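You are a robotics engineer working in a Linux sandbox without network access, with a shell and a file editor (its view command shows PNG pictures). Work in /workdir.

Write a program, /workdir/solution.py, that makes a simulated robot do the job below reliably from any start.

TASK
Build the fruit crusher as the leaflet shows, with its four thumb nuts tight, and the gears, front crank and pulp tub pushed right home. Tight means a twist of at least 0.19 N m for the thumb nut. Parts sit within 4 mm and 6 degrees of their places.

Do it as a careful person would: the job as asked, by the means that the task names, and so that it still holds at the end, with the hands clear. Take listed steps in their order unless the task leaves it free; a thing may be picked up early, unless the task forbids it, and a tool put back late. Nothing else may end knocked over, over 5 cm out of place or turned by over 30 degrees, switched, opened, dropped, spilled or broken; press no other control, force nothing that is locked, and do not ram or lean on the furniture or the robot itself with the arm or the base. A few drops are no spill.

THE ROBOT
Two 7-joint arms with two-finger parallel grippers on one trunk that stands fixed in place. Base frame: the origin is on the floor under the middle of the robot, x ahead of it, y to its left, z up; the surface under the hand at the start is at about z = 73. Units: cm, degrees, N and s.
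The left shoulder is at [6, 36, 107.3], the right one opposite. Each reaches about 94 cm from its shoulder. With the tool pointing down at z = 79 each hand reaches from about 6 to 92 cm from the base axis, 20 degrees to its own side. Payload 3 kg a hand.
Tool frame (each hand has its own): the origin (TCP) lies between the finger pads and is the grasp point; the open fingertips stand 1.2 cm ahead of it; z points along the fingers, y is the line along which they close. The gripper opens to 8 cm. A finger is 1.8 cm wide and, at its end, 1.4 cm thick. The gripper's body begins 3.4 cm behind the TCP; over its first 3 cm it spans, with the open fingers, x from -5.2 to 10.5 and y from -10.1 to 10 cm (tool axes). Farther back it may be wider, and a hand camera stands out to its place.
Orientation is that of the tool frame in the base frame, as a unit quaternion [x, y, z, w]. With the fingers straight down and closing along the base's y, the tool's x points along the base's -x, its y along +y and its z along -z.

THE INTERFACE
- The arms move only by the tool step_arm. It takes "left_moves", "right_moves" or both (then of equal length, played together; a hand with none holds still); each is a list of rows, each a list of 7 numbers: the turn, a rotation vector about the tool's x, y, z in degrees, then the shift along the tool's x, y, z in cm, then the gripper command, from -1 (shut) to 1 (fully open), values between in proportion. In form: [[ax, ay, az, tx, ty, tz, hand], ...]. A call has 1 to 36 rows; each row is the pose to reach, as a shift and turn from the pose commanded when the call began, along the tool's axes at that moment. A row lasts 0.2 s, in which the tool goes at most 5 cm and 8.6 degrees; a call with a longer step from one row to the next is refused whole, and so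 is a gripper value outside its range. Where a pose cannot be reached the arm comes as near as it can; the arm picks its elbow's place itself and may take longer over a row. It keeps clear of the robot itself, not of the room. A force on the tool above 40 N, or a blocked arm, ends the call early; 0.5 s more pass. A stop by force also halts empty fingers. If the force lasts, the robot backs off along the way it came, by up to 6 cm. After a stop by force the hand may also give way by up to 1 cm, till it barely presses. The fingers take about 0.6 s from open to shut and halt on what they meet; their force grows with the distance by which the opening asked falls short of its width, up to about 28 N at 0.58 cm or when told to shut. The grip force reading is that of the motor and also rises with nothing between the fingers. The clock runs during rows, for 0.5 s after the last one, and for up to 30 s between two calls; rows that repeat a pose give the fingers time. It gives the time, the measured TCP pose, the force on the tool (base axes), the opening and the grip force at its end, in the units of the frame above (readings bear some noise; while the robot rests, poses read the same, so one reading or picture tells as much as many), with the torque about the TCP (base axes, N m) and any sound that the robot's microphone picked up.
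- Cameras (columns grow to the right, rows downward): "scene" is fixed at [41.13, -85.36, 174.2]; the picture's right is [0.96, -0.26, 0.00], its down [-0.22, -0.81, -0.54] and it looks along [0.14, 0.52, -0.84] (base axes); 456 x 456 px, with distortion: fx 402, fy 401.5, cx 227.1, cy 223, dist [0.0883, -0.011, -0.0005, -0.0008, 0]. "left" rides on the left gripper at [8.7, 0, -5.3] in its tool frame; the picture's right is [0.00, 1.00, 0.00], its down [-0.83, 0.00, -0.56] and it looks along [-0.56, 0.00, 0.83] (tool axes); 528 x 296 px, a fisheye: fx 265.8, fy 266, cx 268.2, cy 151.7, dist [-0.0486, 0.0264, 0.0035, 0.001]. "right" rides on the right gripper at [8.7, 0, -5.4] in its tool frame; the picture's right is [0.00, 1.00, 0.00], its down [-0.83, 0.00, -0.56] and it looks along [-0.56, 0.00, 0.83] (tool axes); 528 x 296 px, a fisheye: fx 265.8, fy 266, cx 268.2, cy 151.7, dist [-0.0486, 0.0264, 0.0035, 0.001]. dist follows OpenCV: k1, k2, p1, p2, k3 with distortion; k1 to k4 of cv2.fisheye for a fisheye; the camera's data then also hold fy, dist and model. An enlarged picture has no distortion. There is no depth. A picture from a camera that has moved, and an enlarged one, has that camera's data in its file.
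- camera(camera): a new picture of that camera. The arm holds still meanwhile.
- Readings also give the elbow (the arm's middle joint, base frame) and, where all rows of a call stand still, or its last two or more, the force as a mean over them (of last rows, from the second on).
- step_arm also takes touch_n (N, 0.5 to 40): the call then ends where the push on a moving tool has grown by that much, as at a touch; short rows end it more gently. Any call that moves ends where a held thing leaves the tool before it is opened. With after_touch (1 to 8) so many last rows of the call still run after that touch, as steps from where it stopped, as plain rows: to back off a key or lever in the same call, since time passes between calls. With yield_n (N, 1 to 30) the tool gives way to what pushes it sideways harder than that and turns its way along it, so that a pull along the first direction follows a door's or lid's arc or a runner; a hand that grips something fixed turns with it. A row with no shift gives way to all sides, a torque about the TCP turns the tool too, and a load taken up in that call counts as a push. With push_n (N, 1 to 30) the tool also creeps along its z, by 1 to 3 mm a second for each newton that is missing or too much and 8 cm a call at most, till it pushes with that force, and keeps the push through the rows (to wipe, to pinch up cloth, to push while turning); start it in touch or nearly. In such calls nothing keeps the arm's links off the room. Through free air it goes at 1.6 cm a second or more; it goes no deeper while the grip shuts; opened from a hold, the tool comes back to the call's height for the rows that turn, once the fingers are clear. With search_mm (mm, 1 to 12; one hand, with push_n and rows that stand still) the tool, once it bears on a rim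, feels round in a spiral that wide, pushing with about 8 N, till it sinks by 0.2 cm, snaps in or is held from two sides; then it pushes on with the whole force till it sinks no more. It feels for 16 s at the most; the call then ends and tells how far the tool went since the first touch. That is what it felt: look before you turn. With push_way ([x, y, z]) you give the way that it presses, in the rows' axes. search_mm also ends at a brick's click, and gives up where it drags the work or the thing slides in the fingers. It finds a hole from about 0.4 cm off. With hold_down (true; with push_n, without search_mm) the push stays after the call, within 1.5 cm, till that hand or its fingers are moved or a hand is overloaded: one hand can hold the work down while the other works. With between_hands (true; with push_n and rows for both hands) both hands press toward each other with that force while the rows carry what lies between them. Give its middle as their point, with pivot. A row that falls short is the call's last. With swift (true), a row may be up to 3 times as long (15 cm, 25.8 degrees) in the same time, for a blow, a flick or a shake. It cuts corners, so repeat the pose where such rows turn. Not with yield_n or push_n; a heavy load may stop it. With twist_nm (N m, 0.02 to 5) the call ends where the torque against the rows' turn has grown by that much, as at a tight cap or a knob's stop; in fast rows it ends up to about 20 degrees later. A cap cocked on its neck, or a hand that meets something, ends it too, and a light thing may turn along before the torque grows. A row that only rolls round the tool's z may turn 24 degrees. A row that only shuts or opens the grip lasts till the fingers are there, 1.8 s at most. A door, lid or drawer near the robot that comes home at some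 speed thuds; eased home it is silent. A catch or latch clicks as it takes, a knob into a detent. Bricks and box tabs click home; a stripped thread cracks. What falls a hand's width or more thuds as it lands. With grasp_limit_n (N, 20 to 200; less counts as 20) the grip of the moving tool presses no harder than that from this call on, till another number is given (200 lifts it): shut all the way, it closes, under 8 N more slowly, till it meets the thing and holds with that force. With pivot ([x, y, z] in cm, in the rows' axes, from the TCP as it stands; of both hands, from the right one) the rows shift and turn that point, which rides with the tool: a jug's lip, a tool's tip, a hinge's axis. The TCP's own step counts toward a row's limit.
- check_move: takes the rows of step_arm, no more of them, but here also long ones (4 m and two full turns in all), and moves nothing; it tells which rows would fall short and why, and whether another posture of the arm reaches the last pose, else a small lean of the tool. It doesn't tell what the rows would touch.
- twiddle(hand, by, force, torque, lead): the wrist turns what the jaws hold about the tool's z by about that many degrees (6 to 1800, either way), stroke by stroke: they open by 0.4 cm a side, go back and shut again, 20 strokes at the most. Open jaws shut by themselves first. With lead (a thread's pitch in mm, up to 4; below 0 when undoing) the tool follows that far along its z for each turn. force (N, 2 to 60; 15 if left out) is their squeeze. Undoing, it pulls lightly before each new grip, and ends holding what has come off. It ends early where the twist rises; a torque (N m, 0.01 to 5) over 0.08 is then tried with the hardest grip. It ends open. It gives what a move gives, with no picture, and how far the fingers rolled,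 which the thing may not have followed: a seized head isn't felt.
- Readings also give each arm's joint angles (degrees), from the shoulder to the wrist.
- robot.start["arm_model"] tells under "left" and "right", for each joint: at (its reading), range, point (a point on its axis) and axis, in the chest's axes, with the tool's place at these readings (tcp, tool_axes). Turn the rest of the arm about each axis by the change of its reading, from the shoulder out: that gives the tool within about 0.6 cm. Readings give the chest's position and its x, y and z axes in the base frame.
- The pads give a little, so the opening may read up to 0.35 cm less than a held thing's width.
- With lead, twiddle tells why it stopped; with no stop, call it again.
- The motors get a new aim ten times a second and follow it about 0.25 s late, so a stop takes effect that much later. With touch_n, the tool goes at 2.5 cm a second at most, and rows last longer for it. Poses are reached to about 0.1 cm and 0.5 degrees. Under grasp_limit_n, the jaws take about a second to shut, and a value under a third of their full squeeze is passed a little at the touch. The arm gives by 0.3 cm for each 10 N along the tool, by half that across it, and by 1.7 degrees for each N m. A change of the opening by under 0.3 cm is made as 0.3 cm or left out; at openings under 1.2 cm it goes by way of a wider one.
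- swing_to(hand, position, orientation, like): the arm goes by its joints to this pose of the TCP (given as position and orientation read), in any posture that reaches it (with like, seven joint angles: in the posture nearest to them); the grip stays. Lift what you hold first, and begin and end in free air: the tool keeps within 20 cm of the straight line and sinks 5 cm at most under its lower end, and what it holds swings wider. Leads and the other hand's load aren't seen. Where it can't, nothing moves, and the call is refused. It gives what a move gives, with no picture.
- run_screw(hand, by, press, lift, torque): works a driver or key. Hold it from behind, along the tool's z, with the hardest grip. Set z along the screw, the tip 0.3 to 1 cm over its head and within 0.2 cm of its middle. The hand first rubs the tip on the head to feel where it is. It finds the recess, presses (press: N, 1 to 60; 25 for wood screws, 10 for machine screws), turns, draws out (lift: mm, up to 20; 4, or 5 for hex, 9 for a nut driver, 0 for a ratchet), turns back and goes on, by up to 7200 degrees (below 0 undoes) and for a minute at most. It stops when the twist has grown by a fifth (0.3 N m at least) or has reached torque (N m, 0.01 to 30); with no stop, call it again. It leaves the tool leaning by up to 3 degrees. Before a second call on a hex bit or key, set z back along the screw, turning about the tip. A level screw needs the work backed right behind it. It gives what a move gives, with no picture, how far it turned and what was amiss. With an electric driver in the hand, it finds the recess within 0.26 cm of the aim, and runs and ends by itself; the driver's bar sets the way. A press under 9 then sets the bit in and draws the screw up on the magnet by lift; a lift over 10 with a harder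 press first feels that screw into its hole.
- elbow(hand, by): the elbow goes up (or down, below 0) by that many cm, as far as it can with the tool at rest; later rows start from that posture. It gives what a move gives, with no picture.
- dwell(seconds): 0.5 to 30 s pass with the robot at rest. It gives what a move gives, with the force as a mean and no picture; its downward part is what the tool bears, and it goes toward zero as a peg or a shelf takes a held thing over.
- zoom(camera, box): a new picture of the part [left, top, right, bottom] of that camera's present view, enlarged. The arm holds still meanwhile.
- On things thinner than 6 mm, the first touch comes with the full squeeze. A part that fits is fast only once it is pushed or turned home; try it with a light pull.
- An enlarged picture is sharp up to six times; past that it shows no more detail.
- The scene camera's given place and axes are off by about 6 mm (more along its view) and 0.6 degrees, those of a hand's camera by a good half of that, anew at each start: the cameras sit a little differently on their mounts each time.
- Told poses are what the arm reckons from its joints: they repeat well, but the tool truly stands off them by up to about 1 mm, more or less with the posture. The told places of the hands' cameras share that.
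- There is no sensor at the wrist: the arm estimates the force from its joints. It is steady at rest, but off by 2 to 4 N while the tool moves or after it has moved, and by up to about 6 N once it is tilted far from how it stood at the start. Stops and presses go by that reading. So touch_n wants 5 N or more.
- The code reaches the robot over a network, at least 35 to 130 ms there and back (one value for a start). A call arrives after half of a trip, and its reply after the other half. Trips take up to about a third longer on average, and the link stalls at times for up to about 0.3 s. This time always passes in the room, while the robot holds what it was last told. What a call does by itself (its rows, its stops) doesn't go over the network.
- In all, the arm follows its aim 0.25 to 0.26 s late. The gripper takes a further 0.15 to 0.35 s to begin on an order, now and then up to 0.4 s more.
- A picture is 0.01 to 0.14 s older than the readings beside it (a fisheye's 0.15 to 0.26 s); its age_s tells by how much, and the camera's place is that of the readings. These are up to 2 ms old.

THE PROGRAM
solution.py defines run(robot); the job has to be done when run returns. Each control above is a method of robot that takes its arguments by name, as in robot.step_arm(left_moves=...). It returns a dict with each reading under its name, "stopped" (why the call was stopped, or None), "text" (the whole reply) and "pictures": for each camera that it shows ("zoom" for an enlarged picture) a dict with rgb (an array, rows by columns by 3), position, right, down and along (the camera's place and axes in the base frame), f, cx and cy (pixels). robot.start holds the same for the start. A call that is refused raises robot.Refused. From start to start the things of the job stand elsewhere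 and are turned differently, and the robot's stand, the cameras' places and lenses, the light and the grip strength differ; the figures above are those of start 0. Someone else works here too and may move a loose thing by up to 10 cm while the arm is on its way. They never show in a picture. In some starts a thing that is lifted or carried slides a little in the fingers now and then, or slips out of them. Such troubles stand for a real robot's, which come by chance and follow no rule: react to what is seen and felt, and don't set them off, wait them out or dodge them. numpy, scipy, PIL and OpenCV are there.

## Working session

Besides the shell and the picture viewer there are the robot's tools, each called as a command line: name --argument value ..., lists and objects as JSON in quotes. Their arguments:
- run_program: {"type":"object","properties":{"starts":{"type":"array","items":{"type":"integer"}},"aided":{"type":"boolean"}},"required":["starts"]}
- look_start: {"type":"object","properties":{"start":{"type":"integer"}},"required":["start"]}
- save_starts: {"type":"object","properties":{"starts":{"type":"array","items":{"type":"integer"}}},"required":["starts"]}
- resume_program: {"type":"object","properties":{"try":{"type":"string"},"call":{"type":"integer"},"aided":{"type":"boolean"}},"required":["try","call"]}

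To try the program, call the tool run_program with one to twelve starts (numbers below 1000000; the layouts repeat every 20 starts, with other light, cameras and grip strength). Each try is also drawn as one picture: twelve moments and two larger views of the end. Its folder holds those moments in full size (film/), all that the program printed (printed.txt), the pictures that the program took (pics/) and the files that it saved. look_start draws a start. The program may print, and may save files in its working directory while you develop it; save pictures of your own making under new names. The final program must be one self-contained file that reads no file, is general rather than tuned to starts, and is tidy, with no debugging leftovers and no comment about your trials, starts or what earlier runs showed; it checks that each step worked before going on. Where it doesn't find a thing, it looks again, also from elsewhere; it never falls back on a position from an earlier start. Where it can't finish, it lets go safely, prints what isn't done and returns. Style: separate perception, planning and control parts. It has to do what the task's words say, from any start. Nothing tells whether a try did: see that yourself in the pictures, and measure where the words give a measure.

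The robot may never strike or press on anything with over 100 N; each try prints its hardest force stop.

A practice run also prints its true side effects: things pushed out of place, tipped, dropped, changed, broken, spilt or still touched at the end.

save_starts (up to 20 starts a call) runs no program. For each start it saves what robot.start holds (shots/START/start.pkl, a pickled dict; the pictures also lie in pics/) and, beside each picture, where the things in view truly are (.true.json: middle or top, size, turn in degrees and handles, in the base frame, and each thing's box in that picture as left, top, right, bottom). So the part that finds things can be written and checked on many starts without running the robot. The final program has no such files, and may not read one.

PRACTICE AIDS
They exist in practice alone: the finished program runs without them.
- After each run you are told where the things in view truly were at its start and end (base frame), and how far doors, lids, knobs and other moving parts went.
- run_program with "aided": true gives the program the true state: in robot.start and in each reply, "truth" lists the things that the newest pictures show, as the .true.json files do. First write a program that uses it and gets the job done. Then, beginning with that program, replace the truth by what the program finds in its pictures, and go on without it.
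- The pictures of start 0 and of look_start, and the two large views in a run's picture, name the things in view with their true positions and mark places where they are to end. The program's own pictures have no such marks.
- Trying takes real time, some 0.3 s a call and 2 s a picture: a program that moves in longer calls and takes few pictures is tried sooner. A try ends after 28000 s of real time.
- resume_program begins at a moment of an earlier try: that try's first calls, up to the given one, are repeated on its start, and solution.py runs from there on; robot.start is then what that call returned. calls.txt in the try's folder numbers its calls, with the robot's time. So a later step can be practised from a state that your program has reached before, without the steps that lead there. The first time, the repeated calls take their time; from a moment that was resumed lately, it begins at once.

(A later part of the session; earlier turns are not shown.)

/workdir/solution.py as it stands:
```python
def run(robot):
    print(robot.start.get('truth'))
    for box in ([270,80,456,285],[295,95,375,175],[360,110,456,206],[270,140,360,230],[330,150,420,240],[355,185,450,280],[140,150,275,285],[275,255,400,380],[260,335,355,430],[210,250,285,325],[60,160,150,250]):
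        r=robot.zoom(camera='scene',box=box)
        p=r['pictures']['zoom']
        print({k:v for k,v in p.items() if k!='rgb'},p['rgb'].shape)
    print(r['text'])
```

run_program --starts '[8]' --aided true

```text
start 8: the program ran to its end; ended at 1 s after 11 calls; force stops 0; side effects: none; picture: runs/003_start8/film.png
truly, at the start (base frame, cm): bearing block middle [49.1, 37.2, 74.3], turned 121.0 degrees; bearing block middle [45.7, 22.5, 74.3], turned -132.0 degrees; bearing block middle [30.6, 1.1, 74.3], turned -174.0 degrees; bearing block middle [42.4, 11.4, 74.3], turned 41.0 degrees; fluted roller middle [52.5, -40.0, 76.6], turned -9.0 degrees; gear middle [39.6, -43.6, 77.1], turned -1.0 degrees; keeper bar middle [35.2, -2.8, 73.5], turned -5.0 degrees; fluted roller middle [60.8, -41.4, 76.6], turned 171.0 degrees; gear middle [39.5, -49.0, 77.1], turned -1.0 degrees; keeper bar middle [39.5, -5.0, 73.5], turned 0.0 degrees; crank middle [50.3, -23.2, 74.1], turned 20.0 degrees; hopper middle [72.9, 34.3, 76.9], turned -160.0 degrees; pulp tub middle [58.8, 14.7, 75.5], turned 108.0 degrees; thumb nut middle [34.1, 34.0, 74.6], turned -86.0 degrees; thumb nut middle [32.4, 28.1, 74.6], turned -77.0 degrees; thumb nut middle [43.9, 29.4, 74.6], turned -90.0 degrees
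truly, at the end (base frame, cm): bearing block middle [49.1, 37.2, 74.3], turned 121.0 degrees; bearing block middle [45.7, 22.5, 74.3], turned -132.0 degrees; bearing block middle [30.6, 1.1, 74.3], turned -174.0 degrees; bearing block middle [42.4, 11.4, 74.3], turned 41.0 degrees; fluted roller middle [52.5, -40.0, 76.6], turned -9.0 degrees; gear middle [39.6, -43.6, 77.1], turned -1.0 degrees; keeper bar middle [35.2, -2.8, 73.5], turned -5.0 degrees; fluted roller middle [60.8, -41.4, 76.6], turned 171.0 degrees; gear middle [39.5, -49.0, 77.1], turned -1.0 degrees; keeper bar middle [39.5, -5.0, 73.5], turned 0.0 degrees; crank middle [50.3, -23.2, 74.1], turned 20.0 degrees; hopper middle [72.9, 34.3, 76.9], turned -160.0 degrees; pulp tub middle [58.8, 14.7, 75.5], turned 108.0 degrees; thumb nut middle [34.1, 34.0, 74.6], turned -86.0 degrees; thumb nut middle [32.4, 28.1, 74.6], turned -77.0 degrees; thumb nut middle [43.9, 29.4, 74.6], turned -90.0 degrees
2]), 'right': array([ 0.7102, -0.704 ,  0.    ]), 'down': array([-0.4281, -0.4318, -0.7939]), 'along': array([ 0.5589,  0.5638, -0.6081]), 'f': 2953.1, 'cx': -386.1, 'cy': 729.0, 'age_s': 0.094} (456, 456, 3)
{'position': array([ -6.3 , -74.38, 147.32]), 'right': array([ 0.7102, -0.704 ,  0.    ]), 'down': array([-0.4281, -0.4318, -0.7939]), 'along': array([ 0.5589,  0.5638, -0.6081]), 'f': 2465.1, 'cx': -626.2, 'cy': 535.9, 'age_s': 0.108} (456, 456, 3)
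{'position': array([ -6.3 , -74.38, 147.32]), 'right': array([ 0.7102, -0.704 ,  0.    ]), 'down': array([-0.4281, -0.4318, -0.7939]), 'along': array([ 0.5589,  0.5638, -0.6081]), 'f': 2616.7, 'cx': -216.4, 'cy': 420.4, 'age_s': 0.087} (456, 456, 3)
{'position': array([ -6.3 , -74.38, 147.32]), 'right': array([ 0.7102, -0.704 ,  0.    ]), 'down': array([-0.4281, -0.4318, -0.7939]), 'along': array([ 0.5589,  0.5638, -0.6081]), 'f': 2621.4, 'cx': -517.8, 'cy': 369.6, 'age_s': 0.11} (456, 456, 3)
{'position': array([ -6.3 , -74.38, 147.32]), 'right': array([ 0.7102, -0.704 ,  0.    ]), 'down': array([-0.4281, -0.4318, -0.7939]), 'along': array([ 0.5589,  0.5638, -0.6081]), 'f': 2484.2, 'cx': -608.0, 'cy': 182.3, 'age_s': 0.1} (456, 456, 3)
{'position': array([ -6.3 , -74.38, 147.32]), 'right': array([ 0.7102, -0.704 ,  0.    ]), 'down': array([-0.4281, -0.4318, -0.7939]), 'along': array([ 0.5589,  0.5638, -0.6081]), 'f': 1742.4, 'cx': 293.7, 'cy': 246.4, 'age_s': 0.1} (456, 456, 3)
{'position': array([ -6.3 , -74.38, 147.32]), 'right': array([ 0.7102, -0.704 ,  0.    ]), 'down': array([-0.4281, -0.4318, -0.7939]), 'along': array([ 0.5589,  0.5638, -0.6081]), 'f': 1892.7, 'cx': -174.1, 'cy': -116.7, 'age_s': 0.099} (456, 456, 3)
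{'position': array([ -6.3 , -74.38, 147.32]), 'right': array([ 0.7102, -0.704 ,  0.    ]), 'down': array([-0.4281, -0.4318, -0.7939]), 'along': array([ 0.5589,  0.5638, -0.6081]), 'f': 2492.7, 'cx': -157.6, 'cy': -535.7, 'age_s': 0.099} (456, 456, 3)
{'position': array([ -6.3 , -74.38, 147.32]), 'right': array([ 0.7102, -0.704 ,  0.    ]), 'down': array([-0.4281, -0.4318, -0.7939]), 'along': array([ 0.5589,  0.5638, -0.6081]), 'f': 3138.9, 'cx': 103.8, 'cy': -164.5, 'age_s': 0.099} (456, 456, 3)
{'position': array([ -6.3 , -74.38, 147.32]), 'right': array([ 0.7102, -0.704 ,  0.    ]), 'down': array([-0.4281, -0.4318, -0.7939]), 'along': array([ 0.5589,  0.5638, -0.6081]), 'f': 2616.7, 'cx': 843.0, 'cy': 319.0, 'age_s': 0.098} (456, 456, 3)
5.08 times; it has an f, cx and cy of its own
```

```bash
cd /workdir; ls runs/003_start8 runs/003_start8/pics; head -c 1500 runs/003_start8/printed.txt; cat > dev/tile.py <<'E'
import sys,cv2,numpy as np
# tile.py out cols scale files...
out,cols,sc=sys.argv[1],int(sys.argv[2]),float(sys.argv[3])
ims=[cv2.imread(f) for f in sys.argv[4:]]
ims=[cv2.resize(i,None,fx=sc,fy=sc,interpolation=cv2.INTER_CUBIC if sc>1 else cv2.INTER_AREA) for i in ims]
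h=max(i.shape[0] for i in ims);w=max(i.shape[1] for i in ims)
R=(len(ims)+cols-1)//cols
M=np.zeros((R*h,cols*w,3),np.uint8)
for k,i in enumerate(ims):
    cv2.putText(i,sys.argv[4+k].split('/')[-1][:-4],(3,12),0,0.4,(0,0,255),1)
    M[k//cols*h:k//cols*h+i.shape[0],k%cols*w:k%cols*w+i.shape[1]]=i
cv2.imwrite(out,M)
E
python3 dev/tile.py view/a.png 3 1.3 $(ls runs/003_start8/pics/*zoom*.png | head -6);python3 dev/tile.py view/b.png 3 1.2 $(ls runs/003_start8/pics/*zoom*.png | tail -5)
```

```text
runs/003_start8:
calls.txt
film
film.png
pics
printed.txt
solution.py

runs/003_start8/pics:
000_left.json
000_left.png
000_right.json
000_right.png
000_scene.json
000_scene.png
001_zoom.json
001_zoom.png
002_zoom.json
002_zoom.png
003_zoom.json
003_zoom.png
004_zoom.json
004_zoom.png
005_zoom.json
005_zoom.png
006_zoom.json
006_zoom.png
007_zoom.json
007_zoom.png
008_zoom.json
008_zoom.png
009_zoom.json
009_zoom.png
010_zoom.json
010_zoom.png
011_zoom.json
011_zoom.png
[{'name': 'bearing block', 'centre': [49.1, 37.2, 74.3], 'size': [2.5, 3.3, 2.6], 'yaw': 121.0, 'tilt': 0, 'foot_top_z': [73.0, 75.6]}, {'name': 'bearing block', 'centre': [45.7, 22.5, 74.3], 'size': [2.5, 3.3, 2.6], 'yaw': -132.0, 'tilt': 0, 'foot_top_z': [73.0, 75.6]}, {'name': 'bearing block', 'centre': [30.6, 1.1, 74.3], 'size': [2.5, 3.3, 2.6], 'yaw': -174.0, 'tilt': 0, 'foot_top_z': [73.0, 75.6]}, {'name': 'bearing block', 'centre': [42.4, 11.4, 74.3], 'size': [2.5, 3.3, 2.6], 'yaw': 41.0, 'tilt': 0, 'foot_top_z': [73.0, 75.6]}, {'name': 'fluted roller', 'centre': [52.5, -40.0, 76.6], 'size': [4.9, 4.9, 17.4], 'yaw': -9.0, 'tilt': 90, 'foot_top_z': [73.9, 79.4]}, {'name': 'gear', 'centre': [39.6, -43.6, 77.1], 'size': [5.9, 5.9, 1.4], 'yaw': -1.0, 'tilt': 90, 'foot_top_z': [73.5, 80.7]}, {'name': 'keeper bar',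 'centre': [35.2, -2.8, 73.5], 'size': [1.7, 19.4, 1.0], 'yaw': -5.0, 'tilt': 0, 'foot_top_z': [73.0, 74.0]}, {'name': 'fluted roller', 'centre': [60.8, -41.4, 76.6], 'size': [4.9, 4.9, 17.4], 'yaw': 171.0, 'tilt': 90, 'foot_top_z': [73.9, 79.4]}, {'name': 'gear', 'centre': [39.5, -49.0, 77.1], 'size': [5.9, 5.9, 1.4], 'yaw': -1.0, 'tilt': 90, 'foot_top_z': [73.5, 80.7]}, {'name': 'keeper bar', 'centre': [39.5, -5.0, 73.5], 'size': [1.7, 19.4, 1.0], 'yaw': 0.0, 'tilt': 0, 'foot_top_z': [73.0, 74.0]}, {'name': 'crank', 'centre': [50.3, -23.2, 74.1], 'size': [9.2, 2.2, 7.9], 'yaw': 20.0, 'tilt': 90, 'foot_top_z': [73.0, 75.2]}, {'name': 'hopper', 'centre': [72.9, 34.
```

View /workdir/view/a.png

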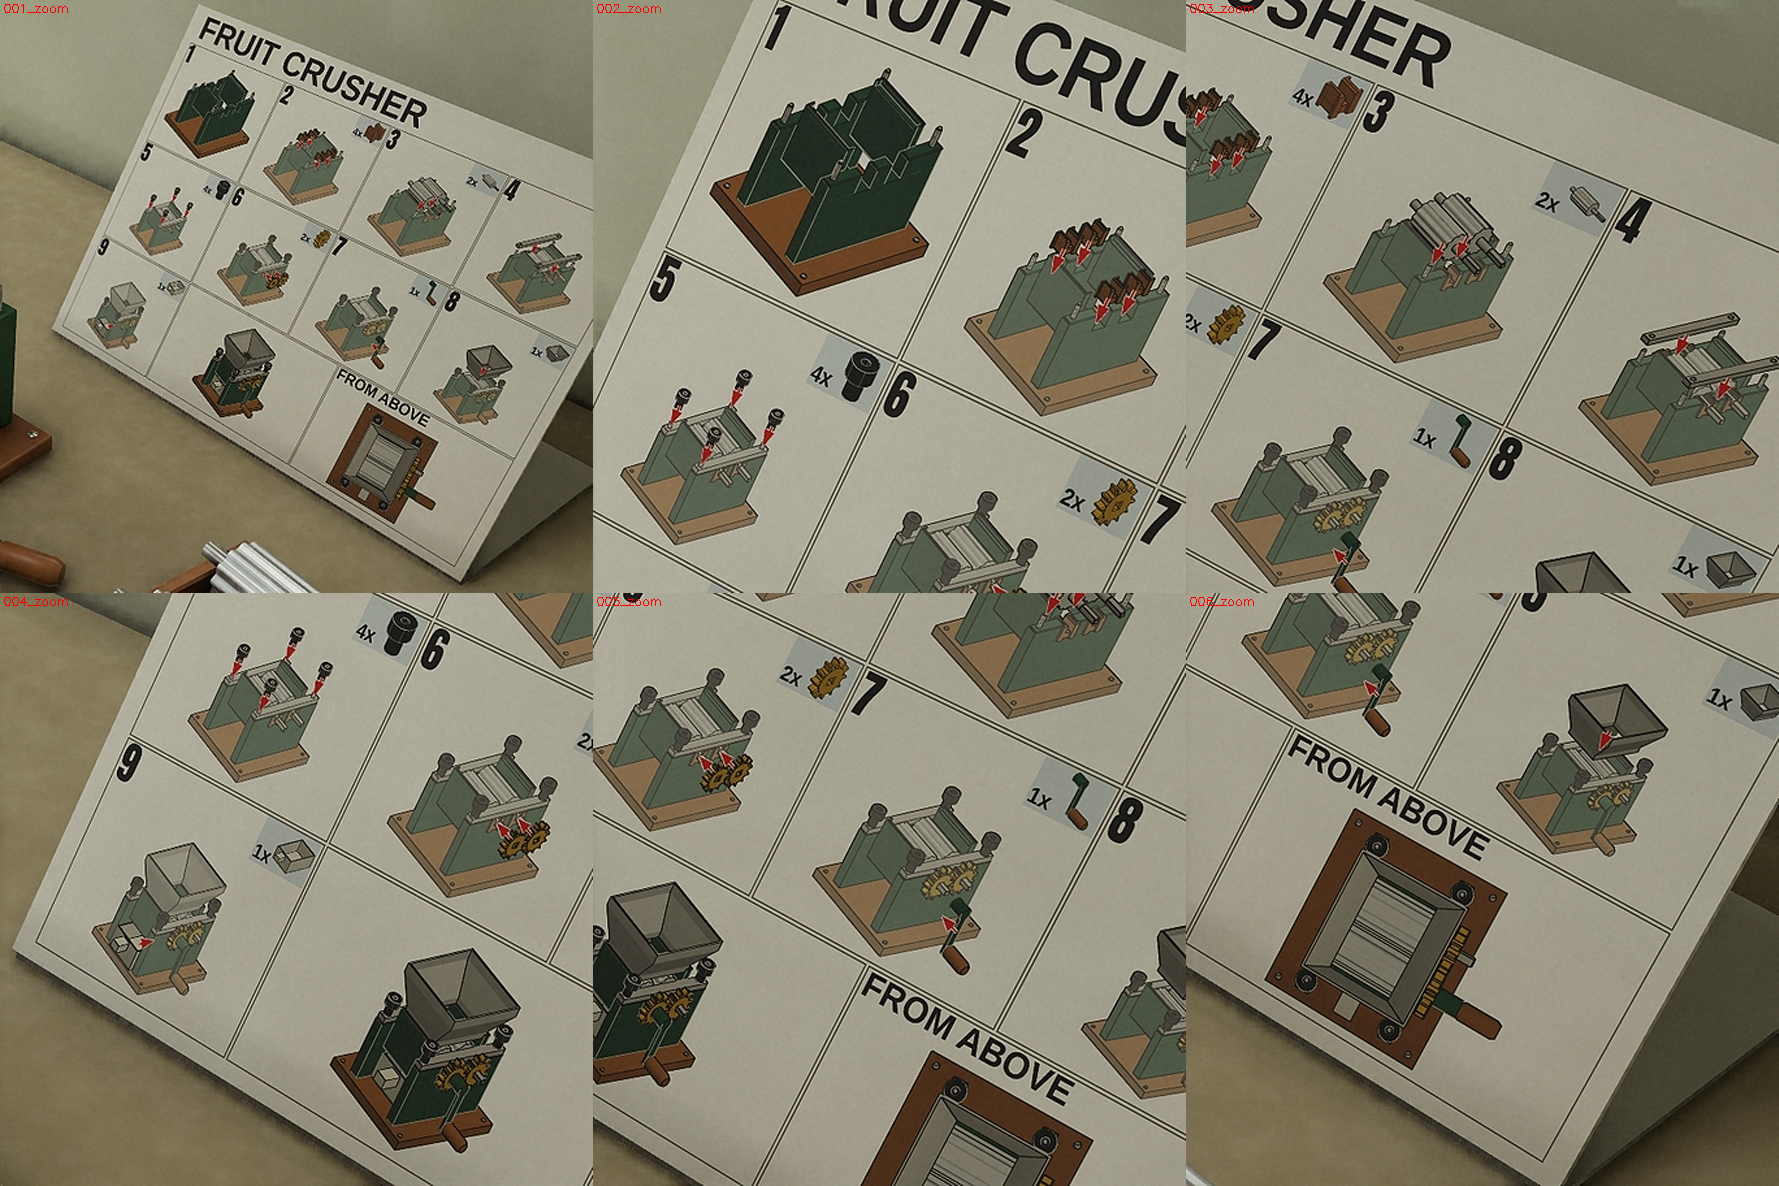

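View /workdir/view/b.png

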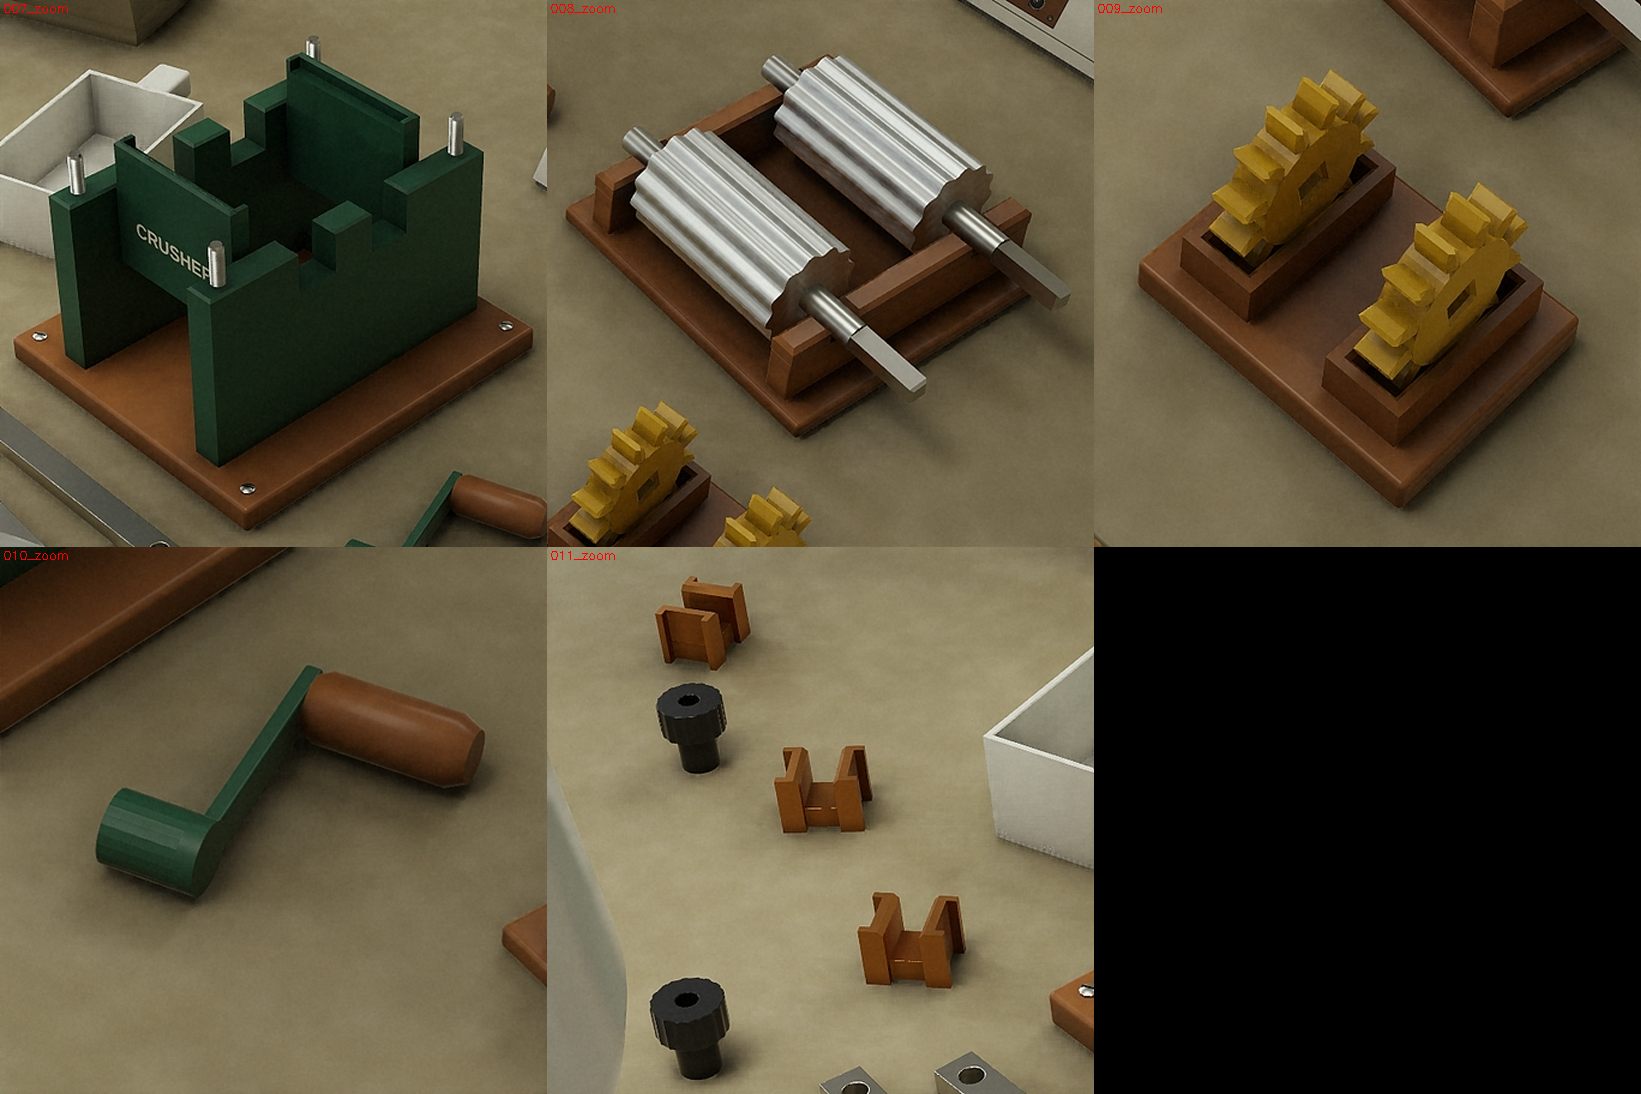

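```bash
cd /workdir; cat > dev/xlib.py <<'E'
import numpy as np, cv2, time
from scipy.spatial.transform import Rotation as Rot
def rz(a): return Rot.from_euler('z',a,degrees=True).as_matrix()
def ry(a): return Rot.from_euler('y',a,degrees=True).as_matrix()
def rx(a): return Rot.from_euler('x',a,degrees=True).as_matrix()
DOWN=np.diag([-1.,1,-1])
CAMP=np.array([8.7,0,-5.35]); CAMA=np.array([-0.5635,0,0.826])
class Arm:
    def __init__(s,robot,h):
        s.r=robot;s.h=h;s.read(robot.start);s.g=s.w/4-1; s.cp=s.p.copy(); s.cR=s.R.copy()
    def read(s,r):
        s.last=r;s.p=np.array(r[s.h+'_position'],float);s.R=Rot.from_quat(r[s.h+'_orientation']).as_matrix();s.w=r[s.h+'_gripper_width'];s.F=np.array(r[s.h+'_force'])
    def move(s,p,R=None,g=None,v=4.5,w=8,extra=0,**kw):
        R=s.cR if R is None else R
        if g is not None: s.g=g/4-1
        p=np.array(p,float)
        d=s.cR.T@(p-s.cp); a=Rot.from_matrix(s.cR.T@R).as_rotvec(degrees=True)
        n=max(1,int(np.ceil(max(np.linalg.norm(d)/v,np.linalg.norm(a)/w))))
        rows=[list(a*k/n)+list(d*k/n)+[s.g] for k in range(1,n+1)]
        rows+= [rows[-1]]*extra
        t=time.time()
        r=s.r.step_arm(**{s.h+'_moves':rows},**kw); s.read(r)
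        s.cp,s.cR=p,R
        err=np.linalg.norm(s.p-p)
        if r['stopped'] or err>0.3: s.cp,s.cR=s.p.copy(),s.R.copy()
        print(s.h,'move',np.round(p,2),'->',s.p,'rot',np.round(Rot.from_matrix(s.R@R.T).as_rotvec(degrees=True),2),'F',s.F,'w',s.w,r['stopped'],list(r['pictures']),'%.2f'%(time.time()-t),r[s.h+'_joint angles'])
        return r
    def look(s,target,dist,yaw,pitch=0):
        R=rz(yaw)@ry(pitch)@DOWN
        p=np.array(target)-R@(CAMP+dist*CAMA)
        return s.move(p,R)
    def zoom(s,k,c=(268,152)):
        w,h=528/k/2,296/k/2
        t=time.time()
        r=s.r.zoom(camera=s.h,box=[c[0]-w,c[1]-h,c[0]+w,c[1]+h])
        p=r['pictures']['zoom']
        print('zoom',k,p['rgb'].shape,p['f'],p['cx'],p['cy'],'%.2f'%(time.time()-t))
        return r
E
python3 - <<'E'
import json,numpy as np
def ray(f,u,v):
    c=json.load(open(f));return np.array(c['position']),np.array(c['along'])+np.array(c['right'])*(u-c['cx'])/c['f']+np.array(c['down'])*(v-c['cy'])/c['f']
def hit(f,u,v,z):
    o,d=ray(f,u,v);return o+d*(z-o[2])/d[2]
P='/workdir/runs/003_start8/pics/'
for u,v in [(15,356),(247,530),(532,345)]: print(hit(P+'007_zoom.json',u/1.2,v/1.2,73))
for u,v in [(53,328),(462,581)]: print(hit(P+'001_zoom.json',u/1.3,v/1.3,73))
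print(hit(P+'001_zoom.json',320/1.3,270/1.3,86))
print(hit(P+'007_zoom.json',219/1.2,466/1.2,74.2),[hit(P+'007_zoom.json',213/1.2,304/1.2,z) for z in (83,84,85)])
E
```

```text
[44.57335744  3.9393401  73.        ]
[ 44.35504543 -15.64319232  73.        ]
[ 66.00031174 -15.90863721  73.        ]
[78.79360956 -4.84400996 73.        ]
[ 75.39022809 -46.49454385  73.        ]
[ 84.46127316 -26.22589966  86.        ]
[ 45.72779586 -12.04311946  74.2       ] [array([ 47.34745424, -10.29442049,  83.        ]), array([ 46.51338313, -11.29077589,  84.        ]), array([ 45.67931201, -12.28713129,  85.        ])]
```

```bash
cd /workdir; cat dev/xlib.py > solution.py; cat >> solution.py <<'E'
def run(robot):
    L,R=Arm(robot,'left'),Arm(robot,'right')
    L.move([40,45,110])
    C=np.array([55.2,-6,84])
    r=R.look(C,30,0,34); print(r['text']); R.zoom(1.3); R.zoom(2.2)
    R.look(C,28,0,0); R.zoom(2.2)
    R.look(C+[-6,0,-4],26,0,-20); R.zoom(2.5)
    R.look(C,28,0,0)
    R.look(C,26,90,34); R.zoom(2.2)
    R.look(C+[0,-5,0],24,90,-10); R.zoom(2.2)
    R.move([50,-30,112],DOWN)
    R.look([83,-26,86],32,-5,-25); R.zoom(1.3)
    for c in [(190,110),(346,110),(190,195),(346,195),(268,152)]: R.zoom(3.2,c)
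E
```

```text
(no output)
```

run_program --starts '[8]'

```text
start 8: the program crashed; ended at 0 s after 1 calls; force stops 0; side effects: none; picture: runs/004_start8/film.png
truly, at the start (base frame, cm): bearing block middle [49.1, 37.2, 74.3], turned 121.0 degrees; bearing block middle [45.7, 22.5, 74.3], turned -132.0 degrees; bearing block middle [30.6, 1.1, 74.3], turned -174.0 degrees; bearing block middle [42.4, 11.4, 74.3], turned 41.0 degrees; fluted roller middle [52.5, -40.0, 76.6], turned -9.0 degrees; gear middle [39.6, -43.6, 77.1], turned -1.0 degrees; keeper bar middle [35.2, -2.8, 73.5], turned -5.0 degrees; fluted roller middle [60.8, -41.4, 76.6], turned 171.0 degrees; gear middle [39.5, -49.0, 77.1], turned -1.0 degrees; keeper bar middle [39.5, -5.0, 73.5], turned 0.0 degrees; crank middle [50.3, -23.2, 74.1], turned 20.0 degrees; hopper middle [72.9, 34.3, 76.9], turned -160.0 degrees; pulp tub middle [58.8, 14.7, 75.5], turned 108.0 degrees; thumb nut middle [34.1, 34.0, 74.6], turned -86.0 degrees; thumb nut middle [32.4, 28.1, 74.6], turned -77.0 degrees; thumb nut middle [43.9, 29.4, 74.6], turned -90.0 degrees
truly, at the end (base frame, cm): bearing block middle [49.1, 37.2, 74.3], turned 121.0 degrees; bearing block middle [45.7, 22.5, 74.3], turned -132.0 degrees; bearing block middle [30.6, 1.1, 74.3], turned -174.0 degrees; bearing block middle [42.4, 11.4, 74.3], turned 41.0 degrees; fluted roller middle [52.5, -40.0, 76.6], turned -9.0 degrees; gear middle [39.6, -43.6, 77.1], turned -1.0 degrees; keeper bar middle [35.2, -2.8, 73.5], turned -5.0 degrees; fluted roller middle [60.8, -41.4, 76.6], turned 171.0 degrees; gear middle [39.5, -49.0, 77.1], turned -1.0 degrees; keeper bar middle [39.5, -5.0, 73.5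], turned 0.0 degrees; crank middle [50.3, -23.2, 74.1], turned 20.0 degrees; hopper middle [72.9, 34.3, 76.9], turned -160.0 degrees; pulp tub middle [58.8, 14.7, 75.5], turned 108.0 degrees; thumb nut middle [34.1, 34.0, 74.6], turned -86.0 degrees; thumb nut middle [32.4, 28.1, 74.6], turned -77.0 degrees; thumb nut middle [43.9, 29.4, 74.6], turned -90.0 degrees
Traceback (most recent call last):
  File "solution.py", line 41, in run
    L.move([40,45,110])
    ~~~~~~^^^^^^^^^^^^^
  File "solution.py", line 22, in move
    r=s.r.step_arm(**{s.h+'_moves':rows},**kw); s.read(r)
Refused: 1.0025 is not a number from -1 to 1
```

```bash
cd /workdir; sed -i 's/s.g=s.w\/4-1;/s.g=min(1,s.w\/4-1);/' dev/xlib.py solution.py
```

```text
(no output)
```

run_program --starts '[8]' --aided true

```text
start 8: the program ran to its end; ended at 20 s after 21 calls; force stops 0; side effects: none; picture: runs/005_start8/film.png
truly, at the start (base frame, cm): bearing block middle [49.1, 37.2, 74.3], turned 121.0 degrees; bearing block middle [45.7, 22.5, 74.3], turned -132.0 degrees; bearing block middle [30.6, 1.1, 74.3], turned -174.0 degrees; bearing block middle [42.4, 11.4, 74.3], turned 41.0 degrees; fluted roller middle [52.5, -40.0, 76.6], turned -9.0 degrees; gear middle [39.6, -43.6, 77.1], turned -1.0 degrees; keeper bar middle [35.2, -2.8, 73.5], turned -5.0 degrees; fluted roller middle [60.8, -41.4, 76.6], turned 171.0 degrees; gear middle [39.5, -49.0, 77.1], turned -1.0 degrees; keeper bar middle [39.5, -5.0, 73.5], turned 0.0 degrees; crank middle [50.3, -23.2, 74.1], turned 20.0 degrees; hopper middle [72.9, 34.3, 76.9], turned -160.0 degrees; pulp tub middle [58.8, 14.7, 75.5], turned 108.0 degrees; thumb nut middle [34.1, 34.0, 74.6], turned -86.0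 degrees; thumb nut middle [32.4, 28.1, 74.6], turned -77.0 degrees; thumb nut middle [43.9, 29.4, 74.6], turned -90.0 degrees
truly, at the end (base frame, cm): bearing block middle [49.1, 37.2, 74.3], turned 121.0 degrees; bearing block middle [45.7, 22.5, 74.3], turned -132.0 degrees; bearing block middle [30.6, 1.1, 74.3], turned -174.0 degrees; bearing block middle [42.4, 11.4, 74.3], turned 41.0 degrees; fluted roller middle [52.5, -40.0, 76.6], turned -9.0 degrees; gear middle [39.6, -43.6, 77.1], turned -1.0 degrees; keeper bar middle [35.2, -2.8, 73.5], turned -5.0 degrees; fluted roller middle [60.8, -41.4, 76.6], turned 171.0 degrees; gear middle [39.5, -49.0, 77.1], turned -1.0 degrees; keeper bar middle [39.5, -5.0, 73.5], turned 0.0 degrees; crank middle [50.3, -23.2, 74.1], turned 20.0 degrees; hopper middle [72.9, 34.3, 76.9], turned -160.0 degrees; pulp tub middle [58.8, 14.7, 75.5], turned 108.0 degrees; thumb nut middle [34.1, 34.0, 74.6], turned -86.0 degrees; thumb nut middle [32.4, 28.1, 74.6], turned -77.0 degrees; thumb nut middle [43.9, 29.4, 74.6], turned -90.0 degrees
0.92 [25.2, 34.3, -1.0, 71.4, 14.2, 105.5, 23.9]
time: 3.5
left_position: [39.99, 44.99, 109.99]
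left_orientation: [0.0, 1.0, 0.0, -0.001]
left_force: [-0.1, 0.7, -1.2]
left_moment: [0.04, 0.0, 0.11]
left_gripper_width: 8.01
left_grasp_force: 0.1
left_joint angles: [-10.1, -36.8, -4.1, 148.9, -2.7, 68.0, -12.4]
left_elbow: [-6.3, 34.4, 137.49]
right_position: [59.19, -6.0, 104.7]
right_orientation: [-0.002, 0.957, 0.0, -0.292]
right_force: [-0.8, 0.8, 0.9]
right_moment: [-0.11, -0.29, -0.13]
right_gripper_width: 8.01
right_grasp_force: 0.1
right_joint angles: [25.2, 34.3, -1.0, 71.4, 14.2, 105.5, 23.9]
right_elbow: [28.29, -25.7, 128.79]
right joints allow a turn about the tool's z of: [100.0, -270.0]
chest position: [0.0, 0.01, 107.31]
chest axes: [[1.0, 0.0, 0.0], [0.0, 1.0, 0.0], [0.0, 0.0, 1.0]]
zoom 1.3 (528, 528, 3) 243.3 264.2 263.3 1.47
zoom 2.2 (528, 528, 3) 524.5 264.4 263.1 0.73
right move [ 48.12  -6.   101.78] -> [ 48.07  -5.97 101.73] rot [0.   0.11 0.  ] F [1.3 0.1 0. ] w 8.01 None [] 0.68 [34.5, -1.7, 1.0, 128.9, 0.1, 52.8, 35.5]
zoom 2.2 (528, 528, 3) 524.5 264.4 263.1 0.99
right move [38.09 -6.   93.12] -> [38.08 -5.99 93.17] rot [-0.13 -0.04  0.09] F [-0.6 -0.5  0.4] w 8.01 None [] 0.79 [31.2, -8.2, 12.1, 155.5, -34.7, 21.4, 74.6]
zoom 2.5 (528, 528, 3) 611.3 264.4 263.1 0.85
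right move [ 48.12  -6.   101.78] -> [ 48.17  -6.02 101.8 ] rot [0.11 0.   0.11] F [-1.  -1.2  0. ] w 8.01 None [] 0.80 [33.9, -1.7, 1.5, 128.9, 0.2, 52.7, 35.1]
right move [ 55.2   -1.92 100.7 ] -> [ 55.19  -1.93 100.75] rot [-0.13  0.33  0.24] F [-1.4  1.9  0.2] w 8.01 None [] 1.26 [38.6, 26.2, 5.0, 91.3, -26.1, 88.2, -39.9]
zoom 2.2 (528, 528, 3) 524.5 264.4 263.1 0.95
right move [ 55.2  -18.26  97.42] -> [ 55.21 -18.32  97.47] rot [ 0.22 -0.14 -0.26] F [-2.9  0.1  1. ] w 8.01 None [] 0.78 [16.6, 1.8, 1.1, 132.6, 14.1, 43.1, -82.2]
zoom 2.2 (528, 528, 3) 524.5 264.4 263.1 0.78
right move [ 50. -30. 112.] -> [ 49.94 -30.06 112.06] rot [-0.11 -0.23 -0.23] F [-0.1  1.3 -0.8] w 8.01 None [] 1.27 [3.5, -20.2, 3.8, 132.7, 1.3, 67.3, 6.8]
right move [ 65.7  -24.49 101.16] -> [ 65.71 -24.62 101.23] rot [-0.16  0.16 -0.08] F [-0.9 -2.   0.4] w 8.01 None [] 0.99 [3.1, 5.9, 7.6, 128.6, -19.7, 22.6, 32.3]
zoom 1.3 (528, 528, 3) 243.3 264.2 263.3 1.02
zoom 3.2 (528, 528, 3) 697.5 516.0 397.9 0.68
zoom 3.2 (528, 528, 3) 698.4 12.6 397.9 0.65
zoom 3.2 (528, 528, 3) 696.1 516.1 124.5 0.62
zoom 3.2 (528, 528, 3) 697.0 12.6 124.5 0.61
zoom 3.2 (528, 528, 3) 809.5 264.6 262.8 0.63
```

```bash
cd /workdir; ls runs/005_start8/pics/*zoom*.png; python3 dev/tile.py view/a.png 3 1.15 $(ls runs/005_start8/pics/*zoom*.png | head -6);python3 dev/tile.py view/b.png 3 1.15 $(ls runs/005_start8/pics/*zoom*.png | tail -6)
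```

```text
runs/005_start8/pics/003_zoom.png
runs/005_start8/pics/004_zoom.png
runs/005_start8/pics/007_zoom.png
runs/005_start8/pics/009_zoom.png
runs/005_start8/pics/013_zoom.png
runs/005_start8/pics/015_zoom.png
runs/005_start8/pics/019_zoom.png
runs/005_start8/pics/020_zoom.png
runs/005_start8/pics/021_zoom.png
runs/005_start8/pics/022_zoom.png
runs/005_start8/pics/023_zoom.png
runs/005_start8/pics/024_zoom.png
```

View /workdir/view/a.png

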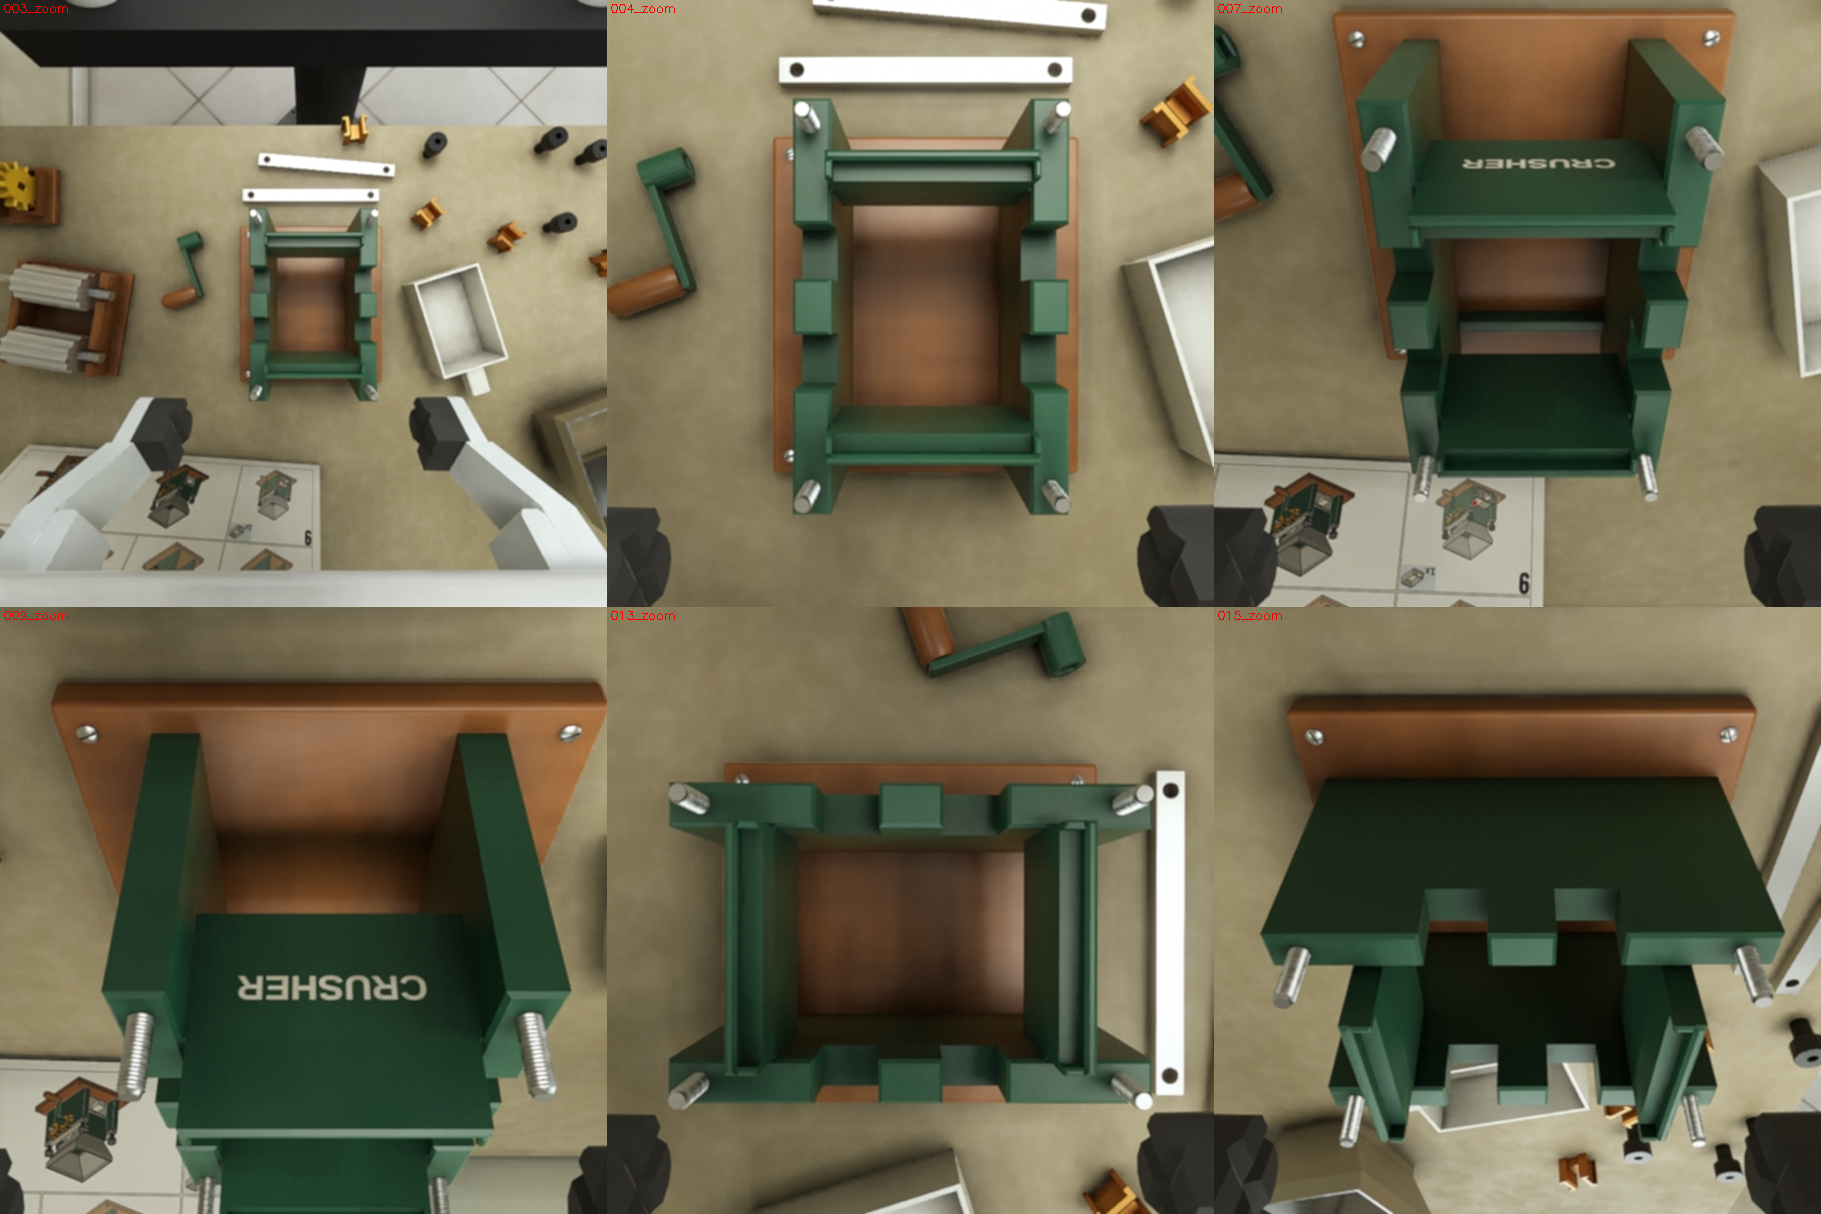

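View /workdir/view/b.png

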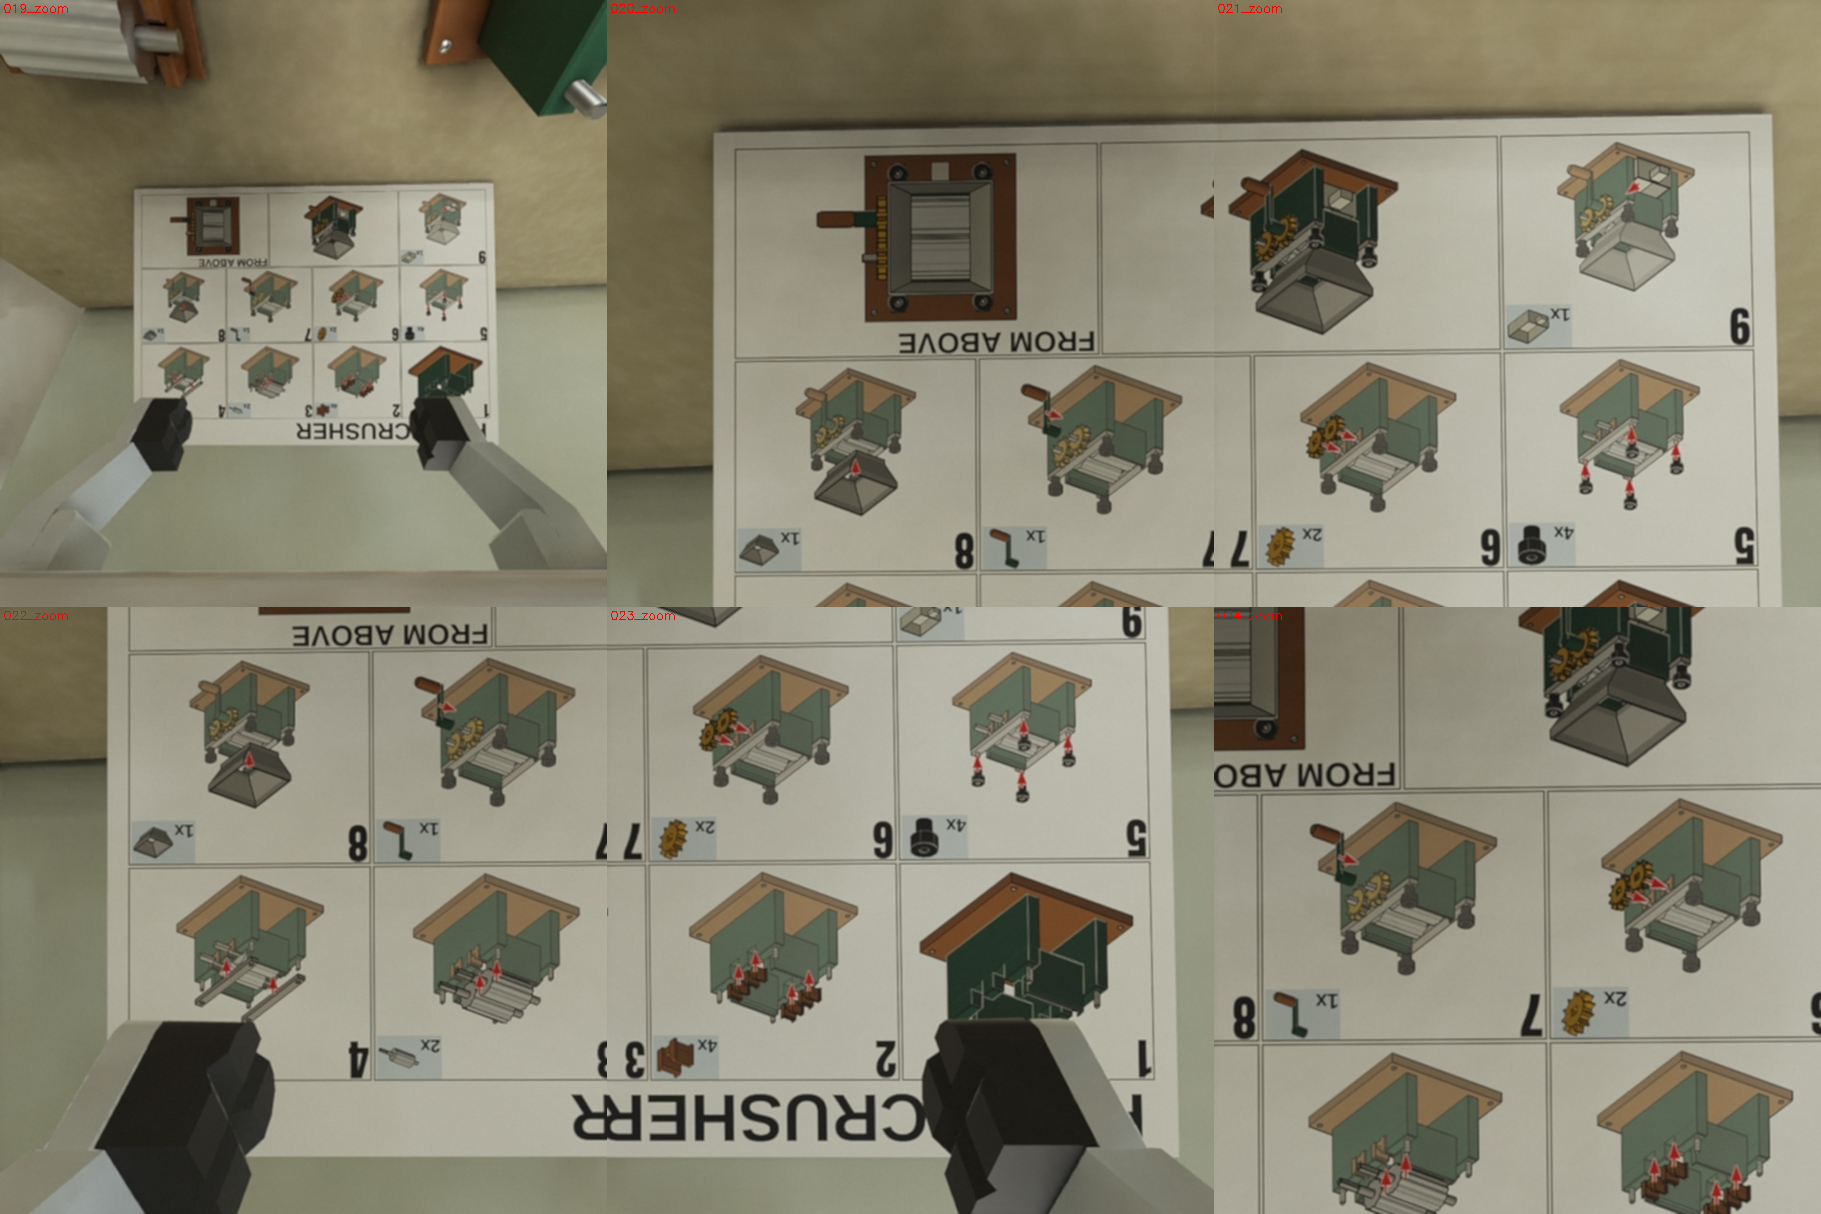

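```bash
cd /workdir; cat dev/xlib.py > solution.py; cat >> solution.py <<'E'
def run(robot):
    L,R=Arm(robot,'left'),Arm(robot,'right')
    # leaflet
    R.move([50,-30,112],DOWN)
    R.look([78.7,-38.5,78],20,-5,-15); R.zoom(4)
    R.look([79.9,-25.5,78],20,-5,-15); R.zoom(4)
    R.move([50,-30,105],DOWN)
    # rollers
    T=[56.5,-41,76.6]
    R.look(T,28,-9,34); R.zoom(2.8)
    R.look(T,26,-9,-10); R.zoom(2.6)
    R.look([55.8,-46,76.6],22,81,-20); R.zoom(3)
    R.look([51.2,-48,76.6],20,81,-25); R.zoom(6)
    R.look([59.5,-49.4,76.6],20,81,-25); R.zoom(6)
    # gears
    R.look([39.5,-49,77.1],20,89,-28); R.zoom(5)
    R.look([39.5,-46.3,77.1],22,89,34); R.zoom(3.5)
    R.look([39.5,-46.3,77.1],22,0,0); R.zoom(3.5)
    # crank
    T=[50.3,-23.2,74.1]
    R.look(T,30,20,34); R.zoom(5)
    R.look(T,28,20,0); R.zoom(5)
    R.look(T,28,110,0); R.zoom(5)
    R.look(T,32,-50,10); R.zoom(6)
    R.move([45,-35,105],DOWN)
    # left things
    T=[45.7,22.5,74.3]
    L.look(T,20,-42,34); L.zoom(6)
    L.look(T,18,-42,-10); L.zoom(6)
    L.look(T,18,0,0); L.zoom(6)
    L.look(T,18,48,-10); L.zoom(6)
    T=[43.9,29.4,74.6]
    L.look(T,18,0,34); L.zoom(6)
    L.look(T,20,0,-20); L.zoom(6)
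    T=[39.5,3,74]
    L.look(T,26,-45,34); L.zoom(6)
    L.look(T,22,-45,0); L.zoom(6)
    T=[58.8,14.7,76]
    L.look(T,30,18,34); L.zoom(3)
    L.look(T,28,-72,-10); L.zoom(3)
    T=[72.9,34.3,78]
    L.look(T,28,20,20); L.zoom(2.5)
    L.look(T,28,20,-25); L.zoom(2.5)
    L.look(T,28,-70,-15); L.zoom(2.5)
    L.move([45,35,105],DOWN)
    # fingers
    R.move([50,-8,105],rz(-90)@DOWN,g=3)
    L.look([50,-8,105.5],24,-90,-56); L.zoom(6); L.zoom(1.6)
    R.move([50,-8,105],rz(-45)@DOWN);L.zoom(6)
    R.move([50,-8,105],rz(0)@DOWN);L.zoom(6);L.zoom(1.6)
    R.zoom(4,(268,250))
E
```

```text
(no output)
```

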